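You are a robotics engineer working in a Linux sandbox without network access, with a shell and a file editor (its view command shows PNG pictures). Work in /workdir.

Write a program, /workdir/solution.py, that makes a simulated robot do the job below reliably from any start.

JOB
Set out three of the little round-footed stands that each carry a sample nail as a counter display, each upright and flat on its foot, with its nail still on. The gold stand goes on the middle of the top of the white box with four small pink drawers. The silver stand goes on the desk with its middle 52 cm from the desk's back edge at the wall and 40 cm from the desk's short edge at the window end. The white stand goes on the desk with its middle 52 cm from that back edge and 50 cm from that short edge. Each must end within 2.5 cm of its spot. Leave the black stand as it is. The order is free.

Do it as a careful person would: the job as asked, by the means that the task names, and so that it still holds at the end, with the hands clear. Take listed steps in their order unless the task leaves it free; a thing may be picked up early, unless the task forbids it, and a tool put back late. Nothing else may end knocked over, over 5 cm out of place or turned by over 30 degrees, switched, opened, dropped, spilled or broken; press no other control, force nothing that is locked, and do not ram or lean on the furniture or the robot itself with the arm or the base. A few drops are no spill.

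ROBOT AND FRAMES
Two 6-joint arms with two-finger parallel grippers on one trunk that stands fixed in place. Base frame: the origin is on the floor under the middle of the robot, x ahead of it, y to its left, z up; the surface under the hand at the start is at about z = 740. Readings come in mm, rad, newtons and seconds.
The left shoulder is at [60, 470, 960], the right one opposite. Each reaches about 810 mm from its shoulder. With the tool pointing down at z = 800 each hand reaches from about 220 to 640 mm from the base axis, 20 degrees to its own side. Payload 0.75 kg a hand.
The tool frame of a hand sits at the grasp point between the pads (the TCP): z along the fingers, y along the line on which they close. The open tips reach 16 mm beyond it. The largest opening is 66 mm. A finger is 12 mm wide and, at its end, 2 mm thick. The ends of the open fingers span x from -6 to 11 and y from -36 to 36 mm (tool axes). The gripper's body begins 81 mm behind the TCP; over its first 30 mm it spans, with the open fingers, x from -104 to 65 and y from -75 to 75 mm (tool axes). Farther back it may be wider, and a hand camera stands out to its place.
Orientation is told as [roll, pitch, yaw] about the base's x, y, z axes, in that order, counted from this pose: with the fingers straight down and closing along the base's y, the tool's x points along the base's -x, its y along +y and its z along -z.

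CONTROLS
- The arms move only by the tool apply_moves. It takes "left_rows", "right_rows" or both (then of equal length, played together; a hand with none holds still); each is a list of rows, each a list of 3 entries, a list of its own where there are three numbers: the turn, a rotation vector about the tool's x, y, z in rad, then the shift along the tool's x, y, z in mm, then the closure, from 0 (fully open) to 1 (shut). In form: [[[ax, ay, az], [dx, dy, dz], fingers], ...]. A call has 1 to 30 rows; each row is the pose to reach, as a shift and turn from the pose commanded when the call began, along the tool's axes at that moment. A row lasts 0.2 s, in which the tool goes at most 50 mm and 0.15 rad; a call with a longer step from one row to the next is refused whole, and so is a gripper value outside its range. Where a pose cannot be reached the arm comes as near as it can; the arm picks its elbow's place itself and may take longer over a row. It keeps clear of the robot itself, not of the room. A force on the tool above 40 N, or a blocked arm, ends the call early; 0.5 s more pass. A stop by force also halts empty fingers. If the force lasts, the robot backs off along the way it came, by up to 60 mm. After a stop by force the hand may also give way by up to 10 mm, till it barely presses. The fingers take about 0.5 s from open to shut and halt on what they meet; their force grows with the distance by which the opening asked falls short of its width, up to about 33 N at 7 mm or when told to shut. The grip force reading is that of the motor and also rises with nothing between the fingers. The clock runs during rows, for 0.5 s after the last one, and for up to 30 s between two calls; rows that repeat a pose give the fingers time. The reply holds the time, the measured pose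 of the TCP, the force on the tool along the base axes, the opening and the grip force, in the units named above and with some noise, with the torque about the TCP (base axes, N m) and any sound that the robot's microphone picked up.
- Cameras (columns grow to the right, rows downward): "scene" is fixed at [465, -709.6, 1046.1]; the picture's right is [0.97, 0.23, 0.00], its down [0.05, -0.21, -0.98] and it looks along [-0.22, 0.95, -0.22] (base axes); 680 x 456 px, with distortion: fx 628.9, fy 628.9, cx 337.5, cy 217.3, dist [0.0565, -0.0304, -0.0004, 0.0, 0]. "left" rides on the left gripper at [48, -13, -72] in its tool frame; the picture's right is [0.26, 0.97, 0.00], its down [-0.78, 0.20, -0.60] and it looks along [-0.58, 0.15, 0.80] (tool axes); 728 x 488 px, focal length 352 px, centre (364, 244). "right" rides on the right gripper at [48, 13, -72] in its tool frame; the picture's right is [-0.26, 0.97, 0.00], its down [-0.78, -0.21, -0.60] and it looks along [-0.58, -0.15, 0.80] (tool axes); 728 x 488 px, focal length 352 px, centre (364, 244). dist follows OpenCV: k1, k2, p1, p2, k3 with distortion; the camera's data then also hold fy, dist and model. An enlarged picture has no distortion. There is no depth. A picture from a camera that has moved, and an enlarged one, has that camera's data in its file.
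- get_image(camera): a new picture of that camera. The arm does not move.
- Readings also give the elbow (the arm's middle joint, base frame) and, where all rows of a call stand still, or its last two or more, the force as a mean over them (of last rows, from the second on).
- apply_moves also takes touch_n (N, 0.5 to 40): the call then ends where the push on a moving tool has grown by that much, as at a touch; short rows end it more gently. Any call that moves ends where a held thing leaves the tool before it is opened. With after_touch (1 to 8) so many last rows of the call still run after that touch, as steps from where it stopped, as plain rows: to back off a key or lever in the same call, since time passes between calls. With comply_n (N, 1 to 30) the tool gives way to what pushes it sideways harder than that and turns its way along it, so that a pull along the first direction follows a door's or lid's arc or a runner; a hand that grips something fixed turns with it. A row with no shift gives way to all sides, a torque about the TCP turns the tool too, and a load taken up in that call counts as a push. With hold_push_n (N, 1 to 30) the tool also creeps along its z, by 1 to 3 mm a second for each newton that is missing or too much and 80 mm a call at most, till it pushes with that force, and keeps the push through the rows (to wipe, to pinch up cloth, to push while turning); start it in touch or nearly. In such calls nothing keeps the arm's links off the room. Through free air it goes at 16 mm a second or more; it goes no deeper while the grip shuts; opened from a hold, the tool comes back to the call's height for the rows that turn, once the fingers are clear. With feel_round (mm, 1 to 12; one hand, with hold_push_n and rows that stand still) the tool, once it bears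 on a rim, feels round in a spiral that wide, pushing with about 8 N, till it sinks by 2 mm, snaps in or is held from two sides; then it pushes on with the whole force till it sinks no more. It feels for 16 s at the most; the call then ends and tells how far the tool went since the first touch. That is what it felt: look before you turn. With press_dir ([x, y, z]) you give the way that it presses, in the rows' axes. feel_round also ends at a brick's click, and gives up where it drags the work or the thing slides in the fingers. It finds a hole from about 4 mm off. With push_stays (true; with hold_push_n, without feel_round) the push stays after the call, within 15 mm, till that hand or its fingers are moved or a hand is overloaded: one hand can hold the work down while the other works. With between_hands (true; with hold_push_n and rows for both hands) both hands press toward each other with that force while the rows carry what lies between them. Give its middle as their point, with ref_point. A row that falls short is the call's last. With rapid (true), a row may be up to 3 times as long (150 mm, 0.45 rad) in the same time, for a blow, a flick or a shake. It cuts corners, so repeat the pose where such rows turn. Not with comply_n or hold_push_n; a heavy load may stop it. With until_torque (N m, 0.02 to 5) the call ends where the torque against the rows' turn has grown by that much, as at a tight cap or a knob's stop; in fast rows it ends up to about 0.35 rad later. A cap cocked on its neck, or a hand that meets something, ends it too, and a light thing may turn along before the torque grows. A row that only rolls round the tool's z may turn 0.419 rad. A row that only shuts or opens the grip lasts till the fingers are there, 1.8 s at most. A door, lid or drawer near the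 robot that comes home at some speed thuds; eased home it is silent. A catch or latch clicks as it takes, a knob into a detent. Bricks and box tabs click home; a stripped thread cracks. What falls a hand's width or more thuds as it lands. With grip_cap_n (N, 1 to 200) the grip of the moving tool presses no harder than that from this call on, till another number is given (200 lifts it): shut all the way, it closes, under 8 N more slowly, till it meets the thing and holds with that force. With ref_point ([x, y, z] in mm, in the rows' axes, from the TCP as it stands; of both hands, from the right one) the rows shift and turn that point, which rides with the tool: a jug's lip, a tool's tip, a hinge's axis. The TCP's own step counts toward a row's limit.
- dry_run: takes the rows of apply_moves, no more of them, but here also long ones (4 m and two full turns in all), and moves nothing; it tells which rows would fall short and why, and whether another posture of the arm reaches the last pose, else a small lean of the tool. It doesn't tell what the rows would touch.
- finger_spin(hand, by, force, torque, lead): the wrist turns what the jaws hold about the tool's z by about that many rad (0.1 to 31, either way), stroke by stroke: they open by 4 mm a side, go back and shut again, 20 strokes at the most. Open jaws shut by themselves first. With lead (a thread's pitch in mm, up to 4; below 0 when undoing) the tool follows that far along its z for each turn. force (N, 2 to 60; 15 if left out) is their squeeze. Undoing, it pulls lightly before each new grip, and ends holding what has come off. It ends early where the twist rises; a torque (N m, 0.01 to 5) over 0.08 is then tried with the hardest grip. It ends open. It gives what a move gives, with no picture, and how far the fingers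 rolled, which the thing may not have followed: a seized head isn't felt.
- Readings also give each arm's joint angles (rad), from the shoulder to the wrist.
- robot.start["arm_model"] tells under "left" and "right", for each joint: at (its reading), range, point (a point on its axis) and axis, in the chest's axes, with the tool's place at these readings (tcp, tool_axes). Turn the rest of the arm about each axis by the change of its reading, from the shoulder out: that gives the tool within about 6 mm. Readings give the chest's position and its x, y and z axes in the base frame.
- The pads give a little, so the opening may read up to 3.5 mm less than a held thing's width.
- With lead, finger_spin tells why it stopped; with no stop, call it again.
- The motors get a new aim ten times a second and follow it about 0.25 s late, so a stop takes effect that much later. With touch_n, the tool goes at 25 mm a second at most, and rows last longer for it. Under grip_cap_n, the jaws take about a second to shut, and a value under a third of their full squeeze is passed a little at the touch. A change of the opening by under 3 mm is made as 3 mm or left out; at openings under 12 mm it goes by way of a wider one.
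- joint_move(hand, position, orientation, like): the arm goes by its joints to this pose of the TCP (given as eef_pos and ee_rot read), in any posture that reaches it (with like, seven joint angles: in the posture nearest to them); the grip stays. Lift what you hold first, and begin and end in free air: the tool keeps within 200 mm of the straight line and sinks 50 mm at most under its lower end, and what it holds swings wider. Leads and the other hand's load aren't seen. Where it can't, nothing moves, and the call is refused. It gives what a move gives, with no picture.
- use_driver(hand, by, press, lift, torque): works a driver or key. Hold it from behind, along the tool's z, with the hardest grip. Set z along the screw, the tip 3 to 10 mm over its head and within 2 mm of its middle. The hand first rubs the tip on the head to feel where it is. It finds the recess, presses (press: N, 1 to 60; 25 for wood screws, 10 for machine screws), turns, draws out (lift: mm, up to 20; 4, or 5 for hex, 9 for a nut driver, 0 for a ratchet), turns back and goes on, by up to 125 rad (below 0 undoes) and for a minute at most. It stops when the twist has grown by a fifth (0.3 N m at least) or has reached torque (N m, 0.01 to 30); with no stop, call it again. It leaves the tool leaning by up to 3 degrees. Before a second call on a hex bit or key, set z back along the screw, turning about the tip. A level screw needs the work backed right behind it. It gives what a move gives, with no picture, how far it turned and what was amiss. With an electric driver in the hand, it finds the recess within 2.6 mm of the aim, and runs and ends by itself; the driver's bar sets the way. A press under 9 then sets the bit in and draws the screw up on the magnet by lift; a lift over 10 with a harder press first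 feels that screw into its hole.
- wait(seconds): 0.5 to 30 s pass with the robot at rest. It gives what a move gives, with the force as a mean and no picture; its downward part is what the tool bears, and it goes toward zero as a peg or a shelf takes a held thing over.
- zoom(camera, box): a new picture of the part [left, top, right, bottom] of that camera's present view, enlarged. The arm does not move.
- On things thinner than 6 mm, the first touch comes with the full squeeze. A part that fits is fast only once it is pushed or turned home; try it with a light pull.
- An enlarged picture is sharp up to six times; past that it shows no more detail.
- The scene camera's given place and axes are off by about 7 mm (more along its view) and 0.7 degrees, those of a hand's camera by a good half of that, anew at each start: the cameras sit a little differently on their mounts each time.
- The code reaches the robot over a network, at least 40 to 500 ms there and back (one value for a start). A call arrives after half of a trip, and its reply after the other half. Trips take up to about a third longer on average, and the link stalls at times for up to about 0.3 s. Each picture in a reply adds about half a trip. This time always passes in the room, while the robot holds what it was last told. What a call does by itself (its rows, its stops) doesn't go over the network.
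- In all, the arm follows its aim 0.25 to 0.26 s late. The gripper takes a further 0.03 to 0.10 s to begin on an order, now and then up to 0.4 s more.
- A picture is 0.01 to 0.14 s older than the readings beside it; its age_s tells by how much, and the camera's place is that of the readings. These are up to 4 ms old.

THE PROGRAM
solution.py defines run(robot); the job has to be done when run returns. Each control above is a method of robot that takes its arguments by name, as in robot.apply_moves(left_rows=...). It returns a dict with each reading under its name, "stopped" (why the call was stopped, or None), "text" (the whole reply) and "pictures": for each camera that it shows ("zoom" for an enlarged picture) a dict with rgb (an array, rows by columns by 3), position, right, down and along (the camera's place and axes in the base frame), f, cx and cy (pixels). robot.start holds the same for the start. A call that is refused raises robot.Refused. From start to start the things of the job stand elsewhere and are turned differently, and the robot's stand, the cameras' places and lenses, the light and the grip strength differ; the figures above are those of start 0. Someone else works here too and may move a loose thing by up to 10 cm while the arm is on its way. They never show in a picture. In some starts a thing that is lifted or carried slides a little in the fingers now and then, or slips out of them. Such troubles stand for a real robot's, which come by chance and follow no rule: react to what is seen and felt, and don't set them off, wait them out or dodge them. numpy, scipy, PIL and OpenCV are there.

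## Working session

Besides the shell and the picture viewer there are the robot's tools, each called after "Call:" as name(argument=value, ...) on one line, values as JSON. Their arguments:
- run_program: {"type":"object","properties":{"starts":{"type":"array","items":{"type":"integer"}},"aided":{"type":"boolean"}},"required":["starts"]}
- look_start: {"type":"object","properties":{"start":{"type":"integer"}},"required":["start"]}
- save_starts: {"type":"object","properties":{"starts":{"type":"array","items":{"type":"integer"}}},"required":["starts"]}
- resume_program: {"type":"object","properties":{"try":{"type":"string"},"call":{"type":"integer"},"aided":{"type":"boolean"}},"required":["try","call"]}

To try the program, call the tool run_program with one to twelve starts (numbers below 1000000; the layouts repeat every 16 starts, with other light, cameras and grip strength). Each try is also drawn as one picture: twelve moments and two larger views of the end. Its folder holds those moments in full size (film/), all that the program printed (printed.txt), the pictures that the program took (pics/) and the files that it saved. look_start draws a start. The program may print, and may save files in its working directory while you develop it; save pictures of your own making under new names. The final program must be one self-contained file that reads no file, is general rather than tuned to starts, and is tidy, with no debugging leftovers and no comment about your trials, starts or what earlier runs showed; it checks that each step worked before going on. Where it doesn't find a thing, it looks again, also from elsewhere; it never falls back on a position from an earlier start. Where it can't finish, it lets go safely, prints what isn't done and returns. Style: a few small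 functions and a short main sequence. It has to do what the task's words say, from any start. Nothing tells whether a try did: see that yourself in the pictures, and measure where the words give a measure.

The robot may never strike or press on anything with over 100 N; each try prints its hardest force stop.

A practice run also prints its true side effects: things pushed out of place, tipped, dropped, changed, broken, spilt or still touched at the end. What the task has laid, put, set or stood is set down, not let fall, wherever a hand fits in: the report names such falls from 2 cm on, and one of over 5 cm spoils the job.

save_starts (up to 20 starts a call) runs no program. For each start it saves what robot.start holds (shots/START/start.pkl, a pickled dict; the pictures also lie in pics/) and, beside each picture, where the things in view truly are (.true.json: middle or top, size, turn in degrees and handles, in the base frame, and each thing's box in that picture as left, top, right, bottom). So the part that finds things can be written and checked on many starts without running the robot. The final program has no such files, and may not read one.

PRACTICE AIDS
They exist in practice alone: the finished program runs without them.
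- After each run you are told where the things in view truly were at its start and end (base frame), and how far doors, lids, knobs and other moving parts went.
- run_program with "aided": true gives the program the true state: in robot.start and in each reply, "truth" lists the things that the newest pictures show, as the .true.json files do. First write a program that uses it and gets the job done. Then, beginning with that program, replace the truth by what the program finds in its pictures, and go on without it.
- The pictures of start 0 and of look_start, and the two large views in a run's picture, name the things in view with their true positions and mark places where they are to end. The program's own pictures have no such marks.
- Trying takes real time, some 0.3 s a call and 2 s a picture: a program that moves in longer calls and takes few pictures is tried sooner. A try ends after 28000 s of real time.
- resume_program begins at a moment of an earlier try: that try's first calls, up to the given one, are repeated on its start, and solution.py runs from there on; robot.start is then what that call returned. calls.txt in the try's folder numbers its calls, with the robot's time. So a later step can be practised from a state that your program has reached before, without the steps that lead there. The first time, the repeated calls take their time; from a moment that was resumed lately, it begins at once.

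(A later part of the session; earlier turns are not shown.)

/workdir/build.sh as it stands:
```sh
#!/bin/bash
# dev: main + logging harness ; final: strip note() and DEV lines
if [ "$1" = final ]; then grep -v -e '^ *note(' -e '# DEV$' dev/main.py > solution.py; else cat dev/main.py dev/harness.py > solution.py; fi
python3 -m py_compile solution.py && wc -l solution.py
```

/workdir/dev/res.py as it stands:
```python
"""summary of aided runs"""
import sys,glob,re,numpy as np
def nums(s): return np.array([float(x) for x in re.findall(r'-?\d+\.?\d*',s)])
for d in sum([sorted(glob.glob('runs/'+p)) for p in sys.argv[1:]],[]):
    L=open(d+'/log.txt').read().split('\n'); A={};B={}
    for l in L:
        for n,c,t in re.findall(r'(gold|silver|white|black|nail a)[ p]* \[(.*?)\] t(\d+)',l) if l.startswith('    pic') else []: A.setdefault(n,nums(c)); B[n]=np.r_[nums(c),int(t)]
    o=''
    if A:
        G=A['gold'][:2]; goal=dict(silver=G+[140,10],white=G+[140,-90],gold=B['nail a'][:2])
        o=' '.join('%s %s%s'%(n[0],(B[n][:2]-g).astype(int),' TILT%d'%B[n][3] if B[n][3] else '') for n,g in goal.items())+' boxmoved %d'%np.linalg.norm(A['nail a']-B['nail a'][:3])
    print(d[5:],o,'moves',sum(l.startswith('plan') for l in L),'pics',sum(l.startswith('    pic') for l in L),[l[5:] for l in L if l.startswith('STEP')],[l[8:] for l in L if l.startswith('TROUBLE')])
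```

```bash
cd /workdir && grep -e SCENE -e '^zoomed' runs/023_start400/log.txt | cut -c1-150 | head -50; ./build.sh
```

```text
zoomed white [394.1 377.5 740.0] [ 0.03 -0.01  1.00] 0.15 0.05 nail -174.6 0.33
zoomed silver [ 509.2 -192.6  740.0] [-0.04  0.00  1.00] 0.14 0.14 nail -171.5 0.13
zoomed silver [ 478.5 -201.0  740.0] [ 0.04 -0.10  0.99] 0.17 0.14 nail -153.5 0.06
zoomed white [ 555.3 -236.3  740.0] [ 0.04 -0.06  1.00] 0.12 0.10 nail -96.5 0.27
zoomed white [ 363.0 -213.6  740.0] [ 0.00 -0.01  1.00] 0.50 0.17 nail 8.6 0.59
zoomed black [ 363.1 -322.6  740.0] [ 0.02 -0.01  1.00] 0.52 -1.37 nail 13.1 0.46
zoomed white [390.5 376.7 740.0] [-0.02 -0.03  1.00] 0.16 0.05 nail 177.9 0.18
zoomed None [485.7 305.0 740.0] [-0.05  0.06  1.00] 0.23 0.14 nail 81.9 0.29
zoomed gold [341.3  -5.2 740.0] [ 0.05 -0.03  1.00] 0.57 -0.64 nail 1.96 0.64
zoomed silver [ 342.8 -106.3  740.0] [-0.04  0.07  1.00] 0.51 -0.43 nail 6.3 0.72
SCENE [988.0 402.3 740.0] [442.3 148.9 831.0   2.1] black [ 363. -323.  740.] white [ 363. -214.  740.] gold [341.  -5. 740.] silver [ 343. -106.  740
zoomed white [395.8 376.4 740.0] [ 0.03 -0.01  1.00] 0.12 0.05 nail -8.2 0.33
zoomed silver [ 516.1 -195.5  740.0] [ 0.10 -0.02  0.99] 0.14 0.15 nail -150.1 0.11
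zoomed black [ 363.9 -324.2  740.0] [ 0.01 -0.01  1.00] 0.54 -1.36 nail 12.2 0.45
zoomed white [ 364.0 -215.0  740.0] [0.00 0.01 1.00] 0.54 0.23 nail 7.3 0.60
zoomed white [392.3 377.0 740.0] [0.02 0.03 1.00] 0.15 0.05 nail -4.9 0.39
zoomed gold [343.5  -6.1 740.0] [ 0.05 -0.03  1.00] 0.59 -0.66 nail 2.03 0.62
zoomed white [446.2 376.8 740.0] [-0.01 -0.04  1.00] 0.12 0.50 nail -93.3 0.15
zoomed white [495.4 308.1 740.0] [ 0.04 -0.10  0.99] 0.22 0.34 nail -168.7 0.17
zoomed None [455.2  61.7 740.0] [0.02 0.02 1.00] 0.15 0.00 nail -66.3 0.10
zoomed white [445.8 377.0 740.0] [0.01 0.02 1.00] 0.11 0.52 nail -124.2 0.21
zoomed white [508.4  57.9 740.0] [-0.00  0.05  1.00] 0.16 0.44 nail 98.0 0.13
zoomed silver [ 510.4 -195.8  740.0] [0.00 0.01 1.00] 0.14 0.16 nail 169.6 0.16
zoomed white [ 553.7 -238.9  740.0] [-0.01 -0.02  1.00] 0.12 0.08 nail 97.9 0.28
zoomed silver [ 512.9 -196.4  740.0] [-0.01  0.00  1.00] 0.13 0.13 nail -164.4 0.12
zoomed white [505.0  58.5 740.0] [-0.02  0.06  1.00] 0.14 0.41 nail 32.5 0.25
zoomed silver [ 486.6 -200.1  740.0] [ 0.08 -0.05  1.00] 0.12 0.16 nail -87.0 0.32
zoomed white [396.6 381.5 740.0] [0.02 0.02 1.00] 0.10 0.09 nail 10.1 0.12
zoomed silver [ 458.2 -264.5  740.0] [-0.01  0.04  1.00] 0.16 0.01 nail 61.4 0.13
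zoomed None [499.8 366.1 740.0] [ 0.01 -0.05  1.00] 0.15 0.04 nail 97.2 0.38
zoomed silver [ 481.4 -200.9  740.0] [ 0.04 -0.08  1.00] 0.16 0.14 nail -82.3 0.03
zoomed white [395.9 374.9 740.0] [ 0.01 -0.09  1.00] 0.11 0.06 nail -172.8 0.25
zoomed silver [473.4   0.4 740.0] [-0.06  0.02  1.00] 0.45 -0.05 nail -127.7 0.54
SCENE [992.1 402.2 740.0] [444.2 146.6 831.0   2.1] black [ 364. -324.  740.] silver [473.   0. 740.] white [ 364. -215.  740.] gold [344.  -6. 740.] 
zoomed white [479.1 -96.1 740.0] [-0.00  0.00  1.00] 0.58 0.23 nail 7.2 0.71
zoomed None [486.3 308.4 740.0] [-0.04  0.02  1.00] 0.22 0.12 nail 86.4 0.27
zoomed silver [ 478.3 -203.0  740.0] [ 0.05 -0.10  0.99] 0.17 0.14 nail -137.2 0.05
zoomed white [395.1 375.9 740.0] [ 0.03 -0.02  1.00] 0.13 0.05 nail -173.6 0.34
zoomed silver [ 517.7 -194.2  740.0] [-0.03 -0.03  1.00] 0.15 0.13 nail 21.7 0.10
zoomed black [ 364.4 -324.0  740.0] [ 0.01 -0.01  1.00] 0.53 -1.32 nail 12.4 0.43
zoomed white [394.5 376.2 740.0] [0.02 0.01 1.00] 0.15 0.05 nail -179.9 0.28
zoomed silver [ 478.6 -201.7  740.0] [ 0.08 -0.08  0.99] 0.18 0.13 nail 147.0 0.01
zoomed silver [ 457.1 -263.4  740.0] [ 0.02 -0.00  1.00] 0.15 0.20 nail -17.2 0.39
zoomed white [433.5 375.5 740.0] [ 0.03 -0.07  1.00] 0.17 0.35 nail 44.8 0.24
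zoomed gold [341.7  -5.9 740.0] [ 0.05 -0.02  1.00] 0.56 -0.67 nail 1.92 0.65
zoomed None [482.1 304.1 740.0] [0.04 0.02 1.00] 0.24 0.12 nail 70.4 0.28
zoomed white [392.5 376.6 740.0] [-0.05  0.01  1.00] 0.16 0.05 nail -2.43 0.24
zoomed white [437.3 376.1 740.0] [ 0.05 -0.04  1.00] 0.17 0.40 nail 42.6 0.23
zoomed white [ 555.9 -241.6  740.0] [ 0.05 -0.02  1.00] 0.12 0.29 nail 98.4 0.22
zoomed None [480.7 296.5 740.0] [-0.04 -0.09  1.00] 0.23 0.00 nail 39.9 0.24
939 solution.py
```

Call:
run_program(starts=[404,420,436], aided=true)

```text
start 404: the program ran to its end; ended at 202 s after 170 calls; force stops 0; side effects: none; picture: runs/024_start404/film.png
truly, at the start (base frame, mm): gold practice stand middle [390.0, 90.0, 761.0], turned -90.0 degrees; nail art organiser middle [503.0, 239.0, 785.0], turned 80.0 degrees; silver practice stand middle [390.0, -10.0, 761.0], turned -90.0 degrees; white practice stand middle [410.0, -120.0, 761.0], turned -90.0 degrees; rough-edged practice nail middle [410.0, -120.0, 782.0], turned -90.0 degrees; used practice nail middle [410.0, -230.0, 782.0], turned -90.0 degrees; black practice stand middle [410.0, -230.0, 761.0], turned -90.0 degrees; natural practice nail middle [390.0, -10.0, 782.0], turned -90.0 degrees; pad dish middle [552.0, -150.0, 748.0], turned -90.0 degrees; cotton pad middle [552.0, -150.0, 745.0], its own corners [[518.0, -131.0, 745.0], [527.0, -180.0, 745.0], [586.0, -170.0, 745.0], [577.0, -120.0, 745.0]], 100% lying open; natural practice nail middle [390.0, 90.0, 782.0], turned -90.0 degrees; cotton pad middle [550.0, -270.0, 741.0], its own corners [[513.0, -257.0, 741.0], [530.0, -304.0, 741.0], [587.0, -283.0, 741.0], [570.0, -236.0, 741.0]], 100% lying open; dispenser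 lid middle [664.0, -120.0, 838.0], turned to 0.0 degrees (shut 0.0, open 125.0); tips drawer middle [499.0, 198.0, 800.0], slid to 0.0 (shut 0.0, open 75.0); dispenser pump head middle [665.0, -120.0, 786.0], turned -90.0 degrees; remover dispenser middle [665.0, -120.0, 782.0], turned -90.0 degrees
truly, at the end (base frame, mm): gold practice stand middle [504.0, 237.0, 852.0], turned -91.0 degrees; nail art organiser middle [503.0, 239.0, 785.0], turned 80.0 degrees; silver practice stand middle [527.0, 100.0, 761.0], turned -74.0 degrees; manicure desk top [655.0, -450.0, 740.0], turned -90.0 degrees; white practice stand middle [530.0, 5.0, 761.0], turned -76.0 degrees; case catch middle [499.0, 383.0, 842.0], turned to 0.0 degrees (shut 0.0, open 90.0); natural practice nail middle [504.0, 237.0, 873.0], turned -91.0 degrees; used practice nail middle [410.0, -230.0, 782.0], turned -90.0 degrees; tape drawer middle [513.0, 279.0, 800.0], slid to 0.0 (shut 0.0, open 75.0); black practice stand middle [410.0, -230.0, 761.0], turned -90.0 degrees; case lid middle [588.0, 425.0, 832.0], turned to -0.0 degrees (shut 0.0, open 100.0); tips drawer middle [499.0, 198.0, 800.0], slid to 0.0 (shut 0.0, open 75.0); spare drawer middle [513.0, 279.0, 757.0], slid to 0.0 (shut 0.0, open 75.0); tools drawer middle [499.0, 198.0, 757.0], slid to 0.0 (shut 0.0, open 75.0); travel case middle [584.0, 425.0, 788.0], turned -90.0 degrees; cotton pad middle [550.0, -270.0, 741.0], its own corners [[513.0, -257.0, 741.0], [530.0, -304.0, 741.0], [587.0, -283.0, 741.0], [570.0, -236.0, 741.0]], 100% lying open
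truly, parts that move: dispenser lid turns from 0 (shut) to 125 (open) degrees: 0 at the start, 0 to 0 on the way, 0 at the end; tips drawer slides from 0 (shut) to 75 (open) mm: 0 at the start, 0 to 0 on the way, 0 at the end; tape drawer slides from 0 (shut) to 75 (open) mm: 0 at the start, 0 to 0 on the way, 0 at the end; tools drawer slides from 0 (shut) to 75 (open) mm: 0 at the start, 0 to 0 on the way, 0 at the end; case catch turns from 0 (shut) to 90 (open) degrees: 0 at the start, 0 to 0 on the way, 0 at the end; spare drawer slides from 0 (shut) to 75 (open) mm: 0 at the start, 0 to 0 on the way, 0 at the end; sixty second key slides from 0 (shut) to 2 (open) mm: -0 at the start, -0 to -0 on the way, -0 at the end; thirty second key slides from 0 (shut) to 2 (open) mm: -0 at the start, -0 to -0 on the way, -0 at the end

start 420: the program ran to its end; ended at 327 s after 193 calls; force stops 0; side effects: none; picture: runs/024_start420/film.png
truly, at the start (base frame, mm): gold practice stand middle [390.0, 90.0, 761.0], turned -90.0 degrees; nail art organiser middle [503.0, 239.0, 785.0], turned 80.0 degrees; silver practice stand middle [390.0, -10.0, 761.0], turned -90.0 degrees; white practice stand middle [410.0, -120.0, 761.0], turned -90.0 degrees; rough-edged practice nail middle [410.0, -120.0, 782.0], turned -90.0 degrees; natural practice nail middle [390.0, -10.0, 782.0], turned -90.0 degrees; used practice nail middle [410.0, -230.0, 782.0], turned -90.0 degrees; tips drawer middle [499.0, 198.0, 800.0], slid to 0.0 (shut 0.0, open 75.0); natural practice nail middle [390.0, 90.0, 782.0], turned -90.0 degrees; tape drawer middle [513.0, 279.0, 800.0], slid to 0.0 (shut 0.0, open 75.0); black practice stand middle [410.0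, -230.0, 761.0], turned -90.0 degrees; case catch middle [499.0, 383.0, 842.0], turned to 0.0 degrees (shut 0.0, open 90.0); tools drawer middle [499.0, 198.0, 757.0], slid to 0.0 (shut 0.0, open 75.0); spare drawer middle [513.0, 279.0, 757.0], slid to 0.0 (shut 0.0, open 75.0); pad dish middle [552.0, -150.0, 748.0], turned -90.0 degrees; cotton pad middle [552.0, -150.0, 745.0], its own corners [[518.0, -131.0, 745.0], [527.0, -180.0, 745.0], [586.0, -169.0, 745.0], [577.0, -120.0, 745.0]], 100% lying open
truly, at the end (base frame, mm): gold practice stand middle [500.0, 241.0, 852.0], turned -89.0 degrees; nail art organiser middle [503.0, 239.0, 785.0], turned 80.0 degrees; silver practice stand middle [525.0, 97.0, 761.0], turned -64.0 degrees; manicure desk top [655.0, -450.0, 740.0], turned -90.0 degrees; white practice stand middle [525.0, 5.0, 761.0], turned -75.0 degrees; case catch middle [499.0, 383.0, 842.0], turned to 0.0 degrees (shut 0.0, open 90.0); natural practice nail middle [500.0, 241.0, 873.0], turned -89.0 degrees; used practice nail middle [410.0, -230.0, 782.0], turned -90.0 degrees; tape drawer middle [513.0, 279.0, 800.0], slid to 0.0 (shut 0.0, open 75.0); black practice stand middle [410.0, -230.0, 761.0], turned -90.0 degrees; case lid middle [588.0, 425.0, 832.0], turned to -0.0 degrees (shut 0.0, open 100.0); tips drawer middle [499.0, 198.0, 800.0], slid to 0.0 (shut 0.0, open 75.0); spare drawer middle [513.0, 279.0, 757.0], slid to 0.0 (shut 0.0, open 75.0); tools drawer middle [499.0, 198.0, 757.0], slid to 0.0 (shut 0.0, open 75.0); travel case middle [583.0, 425.0, 788.0], turned -90.0 degrees
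truly, parts that move: tips drawer slides from 0 (shut) to 75 (open) mm: 0 at the start, 0 to 0 on the way, 0 at the end; tape drawer slides from 0 (shut) to 75 (open) mm: 0 at the start, 0 to 0 on the way, 0 at the end; case catch turns from 0 (shut) to 90 (open) degrees: 0 at the start, 0 to 0 on the way, 0 at the end; tools drawer slides from 0 (shut) to 75 (open) mm: 0 at the start, 0 to 0 on the way, 0 at the end; spare drawer slides from 0 (shut) to 75 (open) mm: 0 at the start, 0 to 0 on the way, 0 at the end; sixty second key slides from 0 (shut) to 2 (open) mm: -0 at the start, -0 to -0 on the way, -0 at the end; thirty second key slides from 0 (shut) to 2 (open) mm: -0 at the start, -0 to -0 on the way, -0 at the end; case lid turns from 0 (shut) to 100 (open) degrees: -0 at the start, -0 to -0 on the way, -0 at the end

start 436: the program ran to its end; ended at 266 s after 181 calls; force stops 0; side effects: none; picture: runs/024_start436/film.png
truly, at the start (base frame, mm): gold practice stand middle [390.0, 90.0, 761.0], turned -90.0 degrees; nail art organiser middle [503.0, 239.0, 785.0], turned 80.0 degrees; silver practice stand middle [390.0, -10.0, 761.0], turned -90.0 degrees; white practice stand middle [410.0, -120.0, 761.0], turned -90.0 degrees; tips drawer middle [499.0, 198.0, 800.0], slid to 0.0 (shut 0.0, open 75.0); natural practice nail middle [390.0, 90.0, 782.0], turned -90.0 degrees; case catch middle [499.0, 383.0, 842.0], turned to 0.0 degrees (shut 0.0, open 90.0); rough-edged practice nail middle [410.0, -120.0, 782.0], turned -90.0 degrees; natural practice nail middle [390.0, -10.0, 782.0], turned -90.0 degrees; tools drawer middle [499.0, 198.0, 757.0], slid to 0.0 (shut 0.0, open 75.0); used practice nail middle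 [410.0, -230.0, 782.0], turned -90.0 degrees; sixty second key middle [670.0, 207.0, 848.0], slid to -0.0 (shut 0.0, open 2.0); black practice stand middle [410.0, -230.0, 761.0], turned -90.0 degrees; thirty second key middle [670.0, 293.0, 848.0], slid to -0.0 (shut 0.0, open 2.0); case lid middle [588.0, 425.0, 832.0], turned to -0.0 degrees (shut 0.0, open 100.0); empty polish bottle brush cap middle [665.0, 95.0, 783.0], turned -90.0 degrees
truly, at the end (base frame, mm): gold practice stand middle [500.0, 239.0, 852.0], turned -89.0 degrees; nail art organiser middle [503.0, 239.0, 785.0], turned 80.0 degrees; silver practice stand middle [526.0, 98.0, 761.0], turned -63.0 degrees; manicure desk top [655.0, -450.0, 740.0], turned -90.0 degrees; white practice stand middle [524.0, 1.0, 761.0], turned -80.0 degrees; case catch middle [499.0, 383.0, 842.0], turned to 0.0 degrees (shut 0.0, open 90.0); natural practice nail middle [500.0, 239.0, 873.0], turned -89.0 degrees; used practice nail middle [410.0, -230.0, 782.0], turned -90.0 degrees; black practice stand middle [410.0, -230.0, 761.0], turned -90.0 degrees; case lid middle [588.0, 425.0, 832.0], turned to -0.0 degrees (shut 0.0, open 100.0); tips drawer middle [499.0, 198.0, 800.0], slid to 0.0 (shut 0.0, open 75.0); tools drawer middle [499.0, 198.0, 757.0], slid to 0.0 (shut 0.0, open 75.0); travel case middle [584.0, 425.0, 788.0], turned -90.0 degrees; cotton pad middle [550.0, -270.0, 741.0], its own corners [[513.0, -257.0, 741.0], [530.0, -304.0, 741.0], [587.0, -283.0, 741.0], [570.0, -236.0, 741.0]], 100% lying open
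truly, parts that move: tips drawer slides from 0 (shut) to 75 (open) mm: 0 at the start, 0 to 0 on the way, 0 at the end; case catch turns from 0 (shut) to 90 (open) degrees: 0 at the start, 0 to 0 on the way, 0 at the end; tools drawer slides from 0 (shut) to 75 (open) mm: 0 at the start, 0 to 0 on the way, 0 at the end; sixty second key slides from 0 (shut) to 2 (open) mm: -0 at the start, -0 to -0 on the way, -0 at the end; thirty second key slides from 0 (shut) to 2 (open) mm: -0 at the start, -0 to -0 on the way, -0 at the end; case lid turns from 0 (shut) to 100 (open) degrees: -0 at the start, -0 to -0 on the way, -0 at the end; dispenser lid turns from 0 (shut) to 125 (open) degrees: 0 at the start, 0 to 0 on the way, 0 at the end
```

```bash
cd /workdir && python3 dev/res.py '024*'; cp dev/main.py dev/main_024.py; ./build.sh final && cp solution.py dev/final_025.py; awk 'length>120' solution.py; grep -n -e 'note(' -e DEV -e truth -e 'open(' solution.py; sed -n '/^def box_score/,/^def edge_near/p' solution.py
```

```text
024_start404 s [-3  0] w [0 5] g [ 1 -2] boxmoved 0 moves 3 pics 52 ['5.8 1.62 [506.7 232.5 831.7]'] []
024_start420 s [-5 -3] w [-5  5] g [-3  2] boxmoved 0 moves 3 pics 59 ['2.44 0.70 [502.5 237.0 830.2]'] []
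024_start436 s [-4 -2] w [-6  1] g [-3  0] boxmoved 0 moves 3 pics 52 ['2.53 1.01 [508.1 232.3 832.3]'] []
893 solution.py
def box_score(view, blur):
    """A score for boxes: a bright outline round a plain top, and upright edges on the walls that face the camera."""
    steps = np.linspace(-0.92, 0.92, 12)
    rim = np.vstack([grid([-1, 1], steps), grid([-1, 1], steps)[:, ::-1]])
    onward = rim + 0.01 * np.trunc(rim[:, ::-1]) * [1, -1]
    face = grid(np.linspace(-0.86, 0.86, 8), np.linspace(-0.8, 0.8, 5))
    edges, slope = view.edges(blur), gradient(view.light - view.pinkness, blur)
    slope *= view.free / (local_peak(abs(slope), blur) + 0.02 / blur)
    not_gold = view.free * (1 - local_peak(view.warmth - 2 * view.pinkness > 0.8, 3))

    def flaws(boxes):
        pixels = view.project(box_points(boxes, face))
        weights = sample(not_gold, pixels) + 1e-6
        total = 3 * np.maximum(sample(view.pinkness, pixels) - 0.06, 0)
        for values in sample(view.light, pixels), 3 * sample(view.warmth, pixels):
            total += abs(values - np.average(values, 1, weights)[:, None])
        return np.average(total, 1, weights)

    def score(boxes):
        points = box_points(boxes, rim)
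        pixels, tangents = view.project(points), box_points(boxes, onward) - points
        inward = (sample(slope, pixels) * np.exp(-1j * np.angle(view.project(points + tangents) - pixels))).imag
        top = np.sort((inward * abs(inward)).reshape(len(boxes), 4, -1).mean(2)) @ [0.3, 0.4, 0.2, 0.1]
        uprights = box_points(boxes, np.sign(rim)) - abs(rim).min(1)[:, None] * BOX_SIZE * UP
        facing = np.cross(tangents, view.pos - points)[..., 2] > 0
        return top + 0.4 * np.average(view.match(edges, uprights, UP), 1, facing + 1e-6) - flaws(boxes)

    return score


def find_box(view, corner):
    guesses = grid(*work_area(corner, 14, margin=110), [DESK_Z + BOX_SIZE[2]], np.arange(0, 3.3, 0.15))
    box, fit = maximise(box_score(view, 5), guesses, rounds=8)
    for blur, spread in (4, [8, 8, 0, 0.1]), (2, [4, 4, 0, 0.04]):
        box, fit = maximise(box_score(view, blur), around(box, spread, 800), rounds=10)
    return box, fit


def edge_near(view, spot):
```

Call:
run_program(starts=[412,413,414,415,416,417,418,419,421,422,423,452])

```text
start 412: the program ran to its end; ended at 297 s after 190 calls; force stops 0; side effects: none; picture: runs/025_start412/film.png
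truly, at the start (base frame, mm): gold practice stand middle [340.0, -10.0, 761.0], turned -90.0 degrees; nail art organiser middle [451.0, 145.0, 785.0], turned -59.0 degrees; silver practice stand middle [340.0, -110.0, 761.0], turned -90.0 degrees; white practice stand middle [360.0, -220.0, 761.0], turned -90.0 degrees; tape drawer middle [470.0, 108.0, 800.0], slid to 0.0 (shut 0.0, open 75.0); tips drawer middle [427.0, 179.0, 800.0], slid to 0.0 (shut 0.0, open 75.0); spare drawer middle [470.0, 108.0, 757.0], slid to 0.0 (shut 0.0, open 75.0); tools drawer middle [427.0, 179.0, 757.0], slid to 0.0 (shut 0.0, open 75.0); case catch middle [449.0, 283.0, 842.0], turned to 0.0 degrees (shut 0.0, open 90.0); natural practice nail middle [340.0, -10.0, 782.0], turned -90.0 degrees; sixty second key middle [620.0, 107.0, 848.0], slid to -0.0 (shut 0.0, open 2.0); thirty second key middle [620.0, 193.0, 848.0], slid to -0.0 (shut 0.0, open 2.0); rough-edged practice nail middle [360.0, -220.0, 782.0], turned -90.0 degrees; case lid middle [538.0, 325.0, 832.0], turned to -0.0 degrees (shut 0.0, open 100.0); natural practice nail middle [340.0, -110.0, 782.0], turned -90.0 degrees; empty polish bottle brush cap middle [615.0, -5.0, 783.0], turned -90.0 degrees
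truly, at the end (base frame, mm): gold practice stand middle [455.0, 146.0, 852.0], turned -93.0 degrees; nail art organiser middle [451.0, 145.0, 785.0], turned -59.0 degrees; silver practice stand middle [475.0, -6.0, 761.0], turned -35.0 degrees; manicure desk top [605.0, -550.0, 740.0], turned -90.0 degrees; white practice stand middle [480.0, -104.0, 761.0], turned -88.0 degrees; used practice nail middle [360.0, -330.0, 782.0], turned -90.0 degrees; case catch middle [449.0, 283.0, 842.0], turned to 0.0 degrees (shut 0.0, open 90.0); black practice stand middle [360.0, -330.0, 761.0], turned -90.0 degrees; case lid middle [538.0, 325.0, 832.0], turned to -0.0 degrees (shut 0.0, open 100.0); natural practice nail middle [455.0, 146.0, 873.0], turned -93.0 degrees; tips drawer middle [427.0, 179.0, 800.0], slid to 0.0 (shut 0.0, open 75.0); cotton pad middle [500.0, -370.0, 741.0], its own corners [[463.0, -357.0, 741.0], [480.0, -404.0, 741.0], [537.0, -383.0, 741.0], [520.0, -336.0, 741.0]], 100% lying open; travel case middle [533.0, 325.0, 788.0], turned -90.0 degrees; tools drawer middle [427.0, 179.0, 757.0], slid to 0.0 (shut 0.0, open 75.0); pad dish middle [502.0, -250.0, 748.0], turned -90.0 degrees; cotton pad middle [502.0, -250.0, 745.0], its own corners [[468.0, -231.0, 745.0], [477.0, -280.0, 745.0], [536.0, -269.0, 745.0], [527.0, -220.0, 745.0]], 100% lying open
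truly, parts that move: tape drawer slides from 0 (shut) to 75 (open) mm: 0 at the start, 0 to 0 on the way, 0 at the end; tips drawer slides from 0 (shut) to 75 (open) mm: 0 at the start, 0 to 0 on the way, 0 at the end; spare drawer slides from 0 (shut) to 75 (open) mm: 0 at the start, 0 to 0 on the way, 0 at the end; tools drawer slides from 0 (shut) to 75 (open) mm: 0 at the start, 0 to 0 on the way, 0 at the end; case catch turns from 0 (shut) to 90 (open) degrees: 0 at the start, 0 to 0 on the way, 0 at the end; sixty second key slides from 0 (shut) to 2 (open) mm: -0 at the start, -0 to -0 on the way, -0 at the end; thirty second key slides from 0 (shut) to 2 (open) mm: -0 at the start, -0 to -0 on the way, -0 at the end; case lid turns from 0 (shut) to 100 (open) degrees: -0 at the start, -0 to -0 on the way, -0 at the end

start 413: the program ran to its end; ended at 279 s after 199 calls; force stops 0; side effects: none; picture: runs/025_start413/film.png
truly, at the start (base frame, mm): gold practice stand middle [290.0, 40.0, 761.0], turned -90.0 degrees; nail art organiser middle [423.0, 202.0, 785.0], turned 108.0 degrees; silver practice stand middle [290.0, -60.0, 761.0], turned -90.0 degrees; white practice stand middle [310.0, -170.0, 761.0], turned -90.0 degrees; rough-edged practice nail middle [310.0, -170.0, 782.0], turned -90.0 degrees; natural practice nail middle [290.0, -60.0, 782.0], turned -90.0 degrees; natural practice nail middle [290.0, 40.0, 782.0], turned -90.0 degrees; used practice nail middle [310.0, -280.0, 782.0], turned -90.0 degrees; dispenser lid middle [564.0, -170.0, 838.0], turned to 0.0 degrees (shut 0.0, open 125.0); black practice stand middle [310.0, -280.0, 761.0], turned -90.0 degrees; tips drawer middle [439.0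, 164.0, 800.0], slid to 0.0 (shut 0.0, open 75.0); pad dish middle [452.0, -200.0, 748.0], turned -90.0 degrees; cotton pad middle [452.0, -200.0, 745.0], its own corners [[418.0, -181.0, 745.0], [427.0, -230.0, 745.0], [486.0, -220.0, 745.0], [477.0, -170.0, 745.0]], 100% lying open; dispenser pump head middle [565.0, -170.0, 786.0], turned -90.0 degrees; tape drawer middle [413.0, 242.0, 800.0], slid to 0.0 (shut 0.0, open 75.0); pink gel polish brush cap middle [560.0, -80.0, 778.0], turned -107.0 degrees
truly, at the end (base frame, mm): gold practice stand middle [422.0, 204.0, 852.0], turned -90.0 degrees; nail art organiser middle [423.0, 202.0, 785.0], turned 108.0 degrees; silver practice stand middle [434.0, 44.0, 761.0], turned -52.0 degrees; manicure desk top [555.0, -500.0, 740.0], turned -90.0 degrees; white practice stand middle [430.0, -51.0, 761.0], turned -87.0 degrees; case catch middle [399.0, 333.0, 842.0], turned to 0.0 degrees (shut 0.0, open 90.0); used practice nail middle [310.0, -280.0, 782.0], turned -90.0 degrees; natural practice nail middle [422.0, 204.0, 873.0], turned -90.0 degrees; case lid middle [488.0, 375.0, 832.0], turned to -0.0 degrees (shut 0.0, open 100.0); tape drawer middle [413.0, 242.0, 800.0], slid to 0.0 (shut 0.0, open 75.0); black practice stand middle [310.0, -280.0, 761.0], turned -90.0 degrees; travel case middle [484.0, 375.0, 788.0], turned -90.0 degrees; cotton pad middle [450.0, -320.0, 741.0], its own corners [[413.0, -307.0, 741.0], [430.0, -354.0, 741.0], [487.0, -333.0, 741.0], [470.0, -286.0, 741.0]], 100% lying open; tips drawer middle [439.0, 164.0, 800.0], slid to 0.0 (shut 0.0, open 75.0); thirty second key middle [570.0, 243.0, 848.0], slid to -0.0 (shut 0.0, open 2.0); pad dish middle [452.0, -200.0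, 748.0], turned -90.0 degrees
truly, parts that move: dispenser lid turns from 0 (shut) to 125 (open) degrees: 0 at the start, 0 to 0 on the way, 0 at the end; tips drawer slides from 0 (shut) to 75 (open) mm: 0 at the start, 0 to 0 on the way, 0 at the end; tape drawer slides from 0 (shut) to 75 (open) mm: 0 at the start, 0 to 0 on the way, 0 at the end; case catch turns from 0 (shut) to 90 (open) degrees: 0 at the start, 0 to 0 on the way, 0 at the end; sixty second key slides from 0 (shut) to 2 (open) mm: -0 at the start, -0 to -0 on the way, -0 at the end; thirty second key slides from 0 (shut) to 2 (open) mm: -0 at the start, -0 to -0 on the way, -0 at the end; case lid turns from 0 (shut) to 100 (open) degrees: -0 at the start, -0 to -0 on the way, -0 at the end

start 414: the program ran to its end; ended at 229 s after 178 calls; force stops 0; side effects: none; picture: runs/025_start414/film.png
truly, at the start (base frame, mm): gold practice stand middle [390.0, -10.0, 761.0], turned -90.0 degrees; nail art organiser middle [496.0, 151.0, 785.0], turned 105.0 degrees; silver practice stand middle [390.0, -110.0, 761.0], turned -90.0 degrees; manicure desk top [655.0, -550.0, 740.0], turned -90.0 degrees; white practice stand middle [410.0, -220.0, 761.0], turned -90.0 degrees; rough-edged practice nail middle [410.0, -220.0, 782.0], turned -90.0 degrees; natural practice nail middle [390.0, -10.0, 782.0], turned -90.0 degrees; used practice nail middle [410.0, -330.0, 782.0], turned -90.0 degrees; natural practice nail middle [390.0, -110.0, 782.0], turned -90.0 degrees; black practice stand middle [410.0, -330.0, 761.0], turned -90.0 degrees; tips drawer middle [510.0, 112.0, 800.0], slid to 0.0 (shut 0.0, open 75.0); tape drawer middle [488.0, 192.0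, 800.0], slid to 0.0 (shut 0.0, open 75.0); case catch middle [499.0, 283.0, 842.0], turned to 0.0 degrees (shut 0.0, open 90.0); tools drawer middle [510.0, 112.0, 757.0], slid to 0.0 (shut 0.0, open 75.0); pad dish middle [552.0, -250.0, 748.0], turned -90.0 degrees; cotton pad middle [552.0, -250.0, 745.0], its own corners [[518.0, -231.0, 745.0], [527.0, -280.0, 745.0], [586.0, -270.0, 745.0], [577.0, -220.0, 745.0]], 100% lying open
truly, at the end (base frame, mm): gold practice stand middle [495.0, 149.0, 852.0], turned -88.0 degrees; nail art organiser middle [496.0, 151.0, 785.0], turned 105.0 degrees; silver practice stand middle [530.0, 4.0, 761.0], turned -62.0 degrees; manicure desk top [655.0, -550.0, 740.0], turned -90.0 degrees; white practice stand middle [531.0, -97.0, 761.0], turned -89.0 degrees; used practice nail middle [410.0, -330.0, 782.0], turned -90.0 degrees; case catch middle [499.0, 283.0, 842.0], turned to 0.0 degrees (shut 0.0, open 90.0); black practice stand middle [410.0, -330.0, 761.0], turned -90.0 degrees; natural practice nail middle [495.0, 149.0, 873.0], turned -88.0 degrees; tape drawer middle [488.0, 192.0, 800.0], slid to 0.0 (shut 0.0, open 75.0); case lid middle [588.0, 325.0, 832.0], turned to -0.0 degrees (shut 0.0, open 100.0); spare drawer middle [488.0, 192.0, 757.0], slid to 0.0 (shut 0.0, open 75.0); cotton pad middle [550.0, -370.0, 741.0], its own corners [[513.0, -357.0, 741.0], [530.0, -404.0, 741.0], [587.0, -383.0, 741.0], [570.0, -336.0, 741.0]], 100% lying open; travel case middle [584.0, 325.0, 788.0], turned -90.0 degrees
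truly, parts that move: tips drawer slides from 0 (shut) to 75 (open) mm: 0 at the start, 0 to 0 on the way, 0 at the end; tape drawer slides from 0 (shut) to 75 (open) mm: 0 at the start, 0 to 0 on the way, 0 at the end; case catch turns from 0 (shut) to 90 (open) degrees: 0 at the start, 0 to 0 on the way, 0 at the end; tools drawer slides from 0 (shut) to 75 (open) mm: 0 at the start, 0 to 0 on the way, 0 at the end; spare drawer slides from 0 (shut) to 75 (open) mm: 0 at the start, 0 to 0 on the way, 0 at the end; case lid turns from 0 (shut) to 100 (open) degrees: -0 at the start, -0 to -0 on the way, -0 at the end; dispenser lid turns from 0 (shut) to 125 (open) degrees: 0 at the start, 0 to 0 on the way, 0 at the end; sixty second key slides from 0 (shut) to 2 (open) mm: -0 at the start, -0 to -0 on the way, -0 at the end

start 415: the program ran to its end; ended at 236 s after 196 calls; force stops 0; side effects: none; picture: runs/025_start415/film.png
truly, at the start (base frame, mm): gold practice stand middle [390.0, -10.0, 761.0], turned -90.0 degrees; nail art organiser middle [517.0, 141.0, 785.0], turned -19.0 degrees; silver practice stand middle [390.0, -110.0, 761.0], turned -90.0 degrees; manicure desk top [655.0, -550.0, 740.0], turned -90.0 degrees; white practice stand middle [410.0, -220.0, 761.0], turned -90.0 degrees; tips drawer middle [477.0, 151.0, 800.0], slid to 0.0 (shut 0.0, open 75.0); rough-edged practice nail middle [410.0, -220.0, 782.0], turned -90.0 degrees; used practice nail middle [410.0, -330.0, 782.0], turned -90.0 degrees; natural practice nail middle [390.0, -10.0, 782.0], turned -90.0 degrees; case catch middle [499.0, 283.0, 842.0], turned to 0.0 degrees (shut 0.0, open 90.0); tools drawer middle [477.0, 151.0,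 757.0], slid to 0.0 (shut 0.0, open 75.0); natural practice nail middle [390.0, -110.0, 782.0], turned -90.0 degrees; black practice stand middle [410.0, -330.0, 761.0], turned -90.0 degrees; tape drawer middle [555.0, 125.0, 800.0], slid to 0.0 (shut 0.0, open 75.0); spare drawer middle [555.0, 125.0, 757.0], slid to 0.0 (shut 0.0, open 75.0); pad dish middle [552.0, -250.0, 748.0], turned -90.0 degrees
truly, at the end (base frame, mm): gold practice stand middle [515.0, 140.0, 852.0], turned -94.0 degrees; nail art organiser middle [517.0, 141.0, 785.0], turned -19.0 degrees; silver practice stand middle [533.0, 0.0, 761.0], turned -86.0 degrees; manicure desk top [655.0, -550.0, 740.0], turned -90.0 degrees; white practice stand middle [532.0, -100.0, 761.0], turned -88.0 degrees; used practice nail middle [410.0, -330.0, 782.0], turned -90.0 degrees; case catch middle [499.0, 283.0, 842.0], turned to 0.0 degrees (shut 0.0, open 90.0); black practice stand middle [410.0, -330.0, 761.0], turned -90.0 degrees; case lid middle [588.0, 325.0, 832.0], turned to -0.0 degrees (shut 0.0, open 100.0); natural practice nail middle [515.0, 140.0, 873.0], turned -94.0 degrees; tips drawer middle [477.0, 151.0, 800.0], slid to 0.0 (shut 0.0, open 75.0); cotton pad middle [550.0, -370.0, 741.0], its own corners [[513.0, -357.0, 741.0], [530.0, -404.0, 741.0], [587.0, -383.0, 741.0], [570.0, -336.0, 741.0]], 100% lying open; travel case middle [584.0, 325.0, 788.0], turned -90.0 degrees; tools drawer middle [477.0, 151.0, 757.0], slid to 0.0 (shut 0.0, open 75.0)
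truly, parts that move: tips drawer slides from 0 (shut) to 75 (open) mm: 0 at the start, 0 to 0 on the way, 0 at the end; case catch turns from 0 (shut) to 90 (open) degrees: 0 at the start, 0 to 0 on the way, 0 at the end; tools drawer slides from 0 (shut) to 75 (open) mm: 0 at the start, 0 to 0 on the way, 0 at the end; tape drawer slides from 0 (shut) to 75 (open) mm: 0 at the start, 0 to 0 on the way, 0 at the end; spare drawer slides from 0 (shut) to 75 (open) mm: 0 at the start, 0 to 0 on the way, 0 at the end; case lid turns from 0 (shut) to 100 (open) degrees: -0 at the start, -0 to -0 on the way, -0 at the end; dispenser lid turns from 0 (shut) to 125 (open) degrees: 0 at the start, 0 to 0 on the way, 0 at the end; sixty second key slides from 0 (shut) to 2 (open) mm: -0 at the start, -0 to -0 on the way, -0 at the end

start 416: the program ran to its end; ended at 306 s after 234 calls; force stops 0; side effects: none; picture: runs/025_start416/film.png
truly, at the start (base frame, mm): gold practice stand middle [340.0, -10.0, 761.0], turned -90.0 degrees; nail art organiser middle [443.0, 143.0, 785.0], turned 118.0 degrees; silver practice stand middle [340.0, -110.0, 761.0], turned -90.0 degrees; white practice stand middle [360.0, -220.0, 761.0], turned -90.0 degrees; natural practice nail middle [340.0, -10.0, 782.0], turned -90.0 degrees; case catch middle [449.0, 283.0, 842.0], turned to 0.0 degrees (shut 0.0, open 90.0); rough-edged practice nail middle [360.0, -220.0, 782.0], turned -90.0 degrees; natural practice nail middle [340.0, -110.0, 782.0], turned -90.0 degrees; used practice nail middle [360.0, -330.0, 782.0], turned -90.0 degrees; dispenser lid middle [614.0, -220.0, 838.0], turned to 0.0 degrees (shut 0.0, open 125.0); black practice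 stand middle [360.0, -330.0, 761.0], turned -90.0 degrees; pad dish middle [502.0, -250.0, 748.0], turned -90.0 degrees; cotton pad middle [502.0, -250.0, 745.0], its own corners [[468.0, -231.0, 745.0], [477.0, -280.0, 745.0], [536.0, -269.0, 745.0], [527.0, -220.0, 745.0]], 100% lying open; sixty second key middle [620.0, 107.0, 848.0], slid to -0.0 (shut 0.0, open 2.0); dispenser pump head middle [615.0, -220.0, 786.0], turned -90.0 degrees; case lid middle [538.0, 325.0, 832.0], turned to -0.0 degrees (shut 0.0, open 100.0)
truly, at the end (base frame, mm): gold practice stand middle [441.0, 144.0, 852.0], turned -95.0 degrees; nail art organiser middle [443.0, 143.0, 785.0], turned 118.0 degrees; silver practice stand middle [478.0, -7.0, 761.0], turned -42.0 degrees; manicure desk top [605.0, -550.0, 740.0], turned -90.0 degrees; white practice stand middle [478.0, -104.0, 761.0], turned -88.0 degrees; used practice nail middle [360.0, -330.0, 782.0], turned -90.0 degrees; case catch middle [449.0, 283.0, 842.0], turned to 0.0 degrees (shut 0.0, open 90.0); black practice stand middle [360.0, -330.0, 761.0], turned -90.0 degrees; natural practice nail middle [441.0, 144.0, 873.0], turned -95.0 degrees; case lid middle [538.0, 325.0, 832.0], turned to -0.0 degrees (shut 0.0, open 100.0); cotton pad middle [500.0, -370.0, 741.0], its own corners [[463.0, -357.0, 741.0], [480.0, -404.0, 741.0], [537.0, -383.0, 741.0], [520.0, -336.0, 741.0]], 100% lying open; travel case middle [533.0, 325.0, 788.0], turned -90.0 degrees; pad dish middle [502.0, -250.0, 748.0], turned -90.0 degrees; cotton pad middle [502.0, -250.0, 745.0], its own corners [[468.0, -231.0, 745.0], [477.0, -280.0, 745.0], [536.0, -269.0, 745.0], [527.0, -220.0, 745.0]], 100% lying open
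truly, parts that move: case catch turns from 0 (shut) to 90 (open) degrees: 0 at the start, 0 to 0 on the way, 0 at the end; dispenser lid turns from 0 (shut) to 125 (open) degrees: 0 at the start, 0 to 0 on the way, 0 at the end; sixty second key slides from 0 (shut) to 2 (open) mm: -0 at the start, -0 to -0 on the way, -0 at the end; case lid turns from 0 (shut) to 100 (open) degrees: -0 at the start, -0 to -0 on the way, -0 at the end; thirty second key slides from 0 (shut) to 2 (open) mm: -0 at the start, -0 to -0 on the way, -0 at the end

start 417: the program ran to its end; ended at 230 s after 175 calls; force stops 0; side effects: none; picture: runs/025_start417/film.png
truly, at the start (base frame, mm): gold practice stand middle [340.0, 40.0, 761.0], turned -90.0 degrees; nail art organiser middle [460.0, 185.0, 785.0], turned 93.0 degrees; silver practice stand middle [340.0, -60.0, 761.0], turned -90.0 degrees; white practice stand middle [360.0, -170.0, 761.0], turned -90.0 degrees; natural practice nail middle [340.0, 40.0, 782.0], turned -90.0 degrees; tips drawer middle [465.0, 144.0, 800.0], slid to 0.0 (shut 0.0, open 75.0); tape drawer middle [461.0, 226.0, 800.0], slid to 0.0 (shut 0.0, open 75.0); tools drawer middle [465.0, 144.0, 757.0], slid to 0.0 (shut 0.0, open 75.0); natural practice nail middle [340.0, -60.0, 782.0], turned -90.0 degrees; case catch middle [449.0, 333.0, 842.0], turned to 0.0 degrees (shut 0.0, open 90.0); spare drawer middle [461.0, 226.0, 757.0], slid to 0.0 (shut 0.0, open 75.0); rough-edged practice nail middle [360.0, -170.0, 782.0], turned -90.0 degrees; sixty second key middle [620.0, 157.0, 848.0], slid to -0.0 (shut 0.0, open 2.0); used practice nail middle [360.0, -280.0, 782.0], turned -90.0 degrees; thirty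 second key middle [620.0, 243.0, 848.0], slid to -0.0 (shut 0.0, open 2.0); empty polish bottle brush cap middle [615.0, 45.0, 783.0], turned -90.0 degrees
truly, at the end (base frame, mm): gold practice stand middle [456.0, 183.0, 852.0], turned -89.0 degrees; nail art organiser middle [460.0, 185.0, 785.0], turned 93.0 degrees; silver practice stand middle [477.0, 54.0, 761.0], turned -43.0 degrees; manicure desk top [605.0, -500.0, 740.0], turned -90.0 degrees; white practice stand middle [477.0, -45.0, 761.0], turned -87.0 degrees; case catch middle [449.0, 333.0, 842.0], turned to 0.0 degrees (shut 0.0, open 90.0); used practice nail middle [360.0, -280.0, 782.0], turned -90.0 degrees; natural practice nail middle [456.0, 183.0, 873.0], turned -89.0 degrees; black practice stand middle [360.0, -280.0, 761.0], turned -90.0 degrees; case lid middle [538.0, 375.0, 832.0], turned to -0.0 degrees (shut 0.0, open 100.0); tape drawer middle [461.0, 226.0, 800.0], slid to 0.0 (shut 0.0, open 75.0); spare drawer middle [461.0, 226.0, 757.0], slid to 0.0 (shut 0.0, open 75.0); travel case middle [534.0, 375.0, 788.0], turned -90.0 degrees; cotton pad middle [500.0, -320.0, 741.0], its own corners [[463.0, -307.0, 741.0], [480.0, -354.0, 741.0], [537.0, -333.0, 741.0], [520.0, -286.0, 741.0]], 100% lying open; tips drawer middle [465.0, 144.0, 800.0], slid to 0.0 (shut 0.0, open 75.0); tools drawer middle [465.0, 144.0, 757.0], slid to 0.0 (shut 0.0, open 75.0)
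truly, parts that move: tips drawer slides from 0 (shut) to 75 (open) mm: 0 at the start, 0 to 0 on the way, 0 at the end; tape drawer slides from 0 (shut) to 75 (open) mm: 0 at the start, 0 to 0 on the way, 0 at the end; tools drawer slides from 0 (shut) to 75 (open) mm: 0 at the start, 0 to 0 on the way, 0 at the end; case catch turns from 0 (shut) to 90 (open) degrees: 0 at the start, 0 to 0 on the way, 0 at the end; spare drawer slides from 0 (shut) to 75 (open) mm: 0 at the start, 0 to 0 on the way, 0 at the end; sixty second key slides from 0 (shut) to 2 (open) mm: -0 at the start, -0 to -0 on the way, -0 at the end; thirty second key slides from 0 (shut) to 2 (open) mm: -0 at the start, -0 to -0 on the way, -0 at the end; case lid turns from 0 (shut) to 100 (open) degrees: -0 at the start, -0 to -0 on the way, -0 at the end

start 418: the program ran to its end; ended at 252 s after 201 calls; force stops 0; side effects: none; picture: runs/025_start418/film.png
truly, at the start (base frame, mm): gold practice stand middle [290.0, 90.0, 761.0], turned -90.0 degrees; nail art organiser middle [398.0, 283.0, 785.0], turned 0.0 degrees; silver practice stand middle [290.0, -10.0, 761.0], turned -90.0 degrees; white practice stand middle [310.0, -120.0, 761.0], turned -90.0 degrees; tips drawer middle [357.0, 280.0, 800.0], slid to 0.0 (shut 0.0, open 75.0); case catch middle [399.0, 383.0, 842.0], turned to 0.0 degrees (shut 0.0, open 90.0); tape drawer middle [439.0, 280.0, 800.0], slid to 0.0 (shut 0.0, open 75.0); sixty second key middle [570.0, 207.0, 848.0], slid to -0.0 (shut 0.0, open 2.0); tools drawer middle [357.0, 280.0, 757.0], slid to 0.0 (shut 0.0, open 75.0); natural practice nail middle [290.0, 90.0, 782.0], turned -90.0 degrees; rough-edged practice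 nail middle [310.0, -120.0, 782.0], turned -90.0 degrees; thirty second key middle [570.0, 293.0, 848.0], slid to -0.0 (shut 0.0, open 2.0); natural practice nail middle [290.0, -10.0, 782.0], turned -90.0 degrees; spare drawer middle [439.0, 280.0, 757.0], slid to 0.0 (shut 0.0, open 75.0); case lid middle [488.0, 425.0, 832.0], turned to -0.0 degrees (shut 0.0, open 100.0); used practice nail middle [310.0, -230.0, 782.0], turned -90.0 degrees
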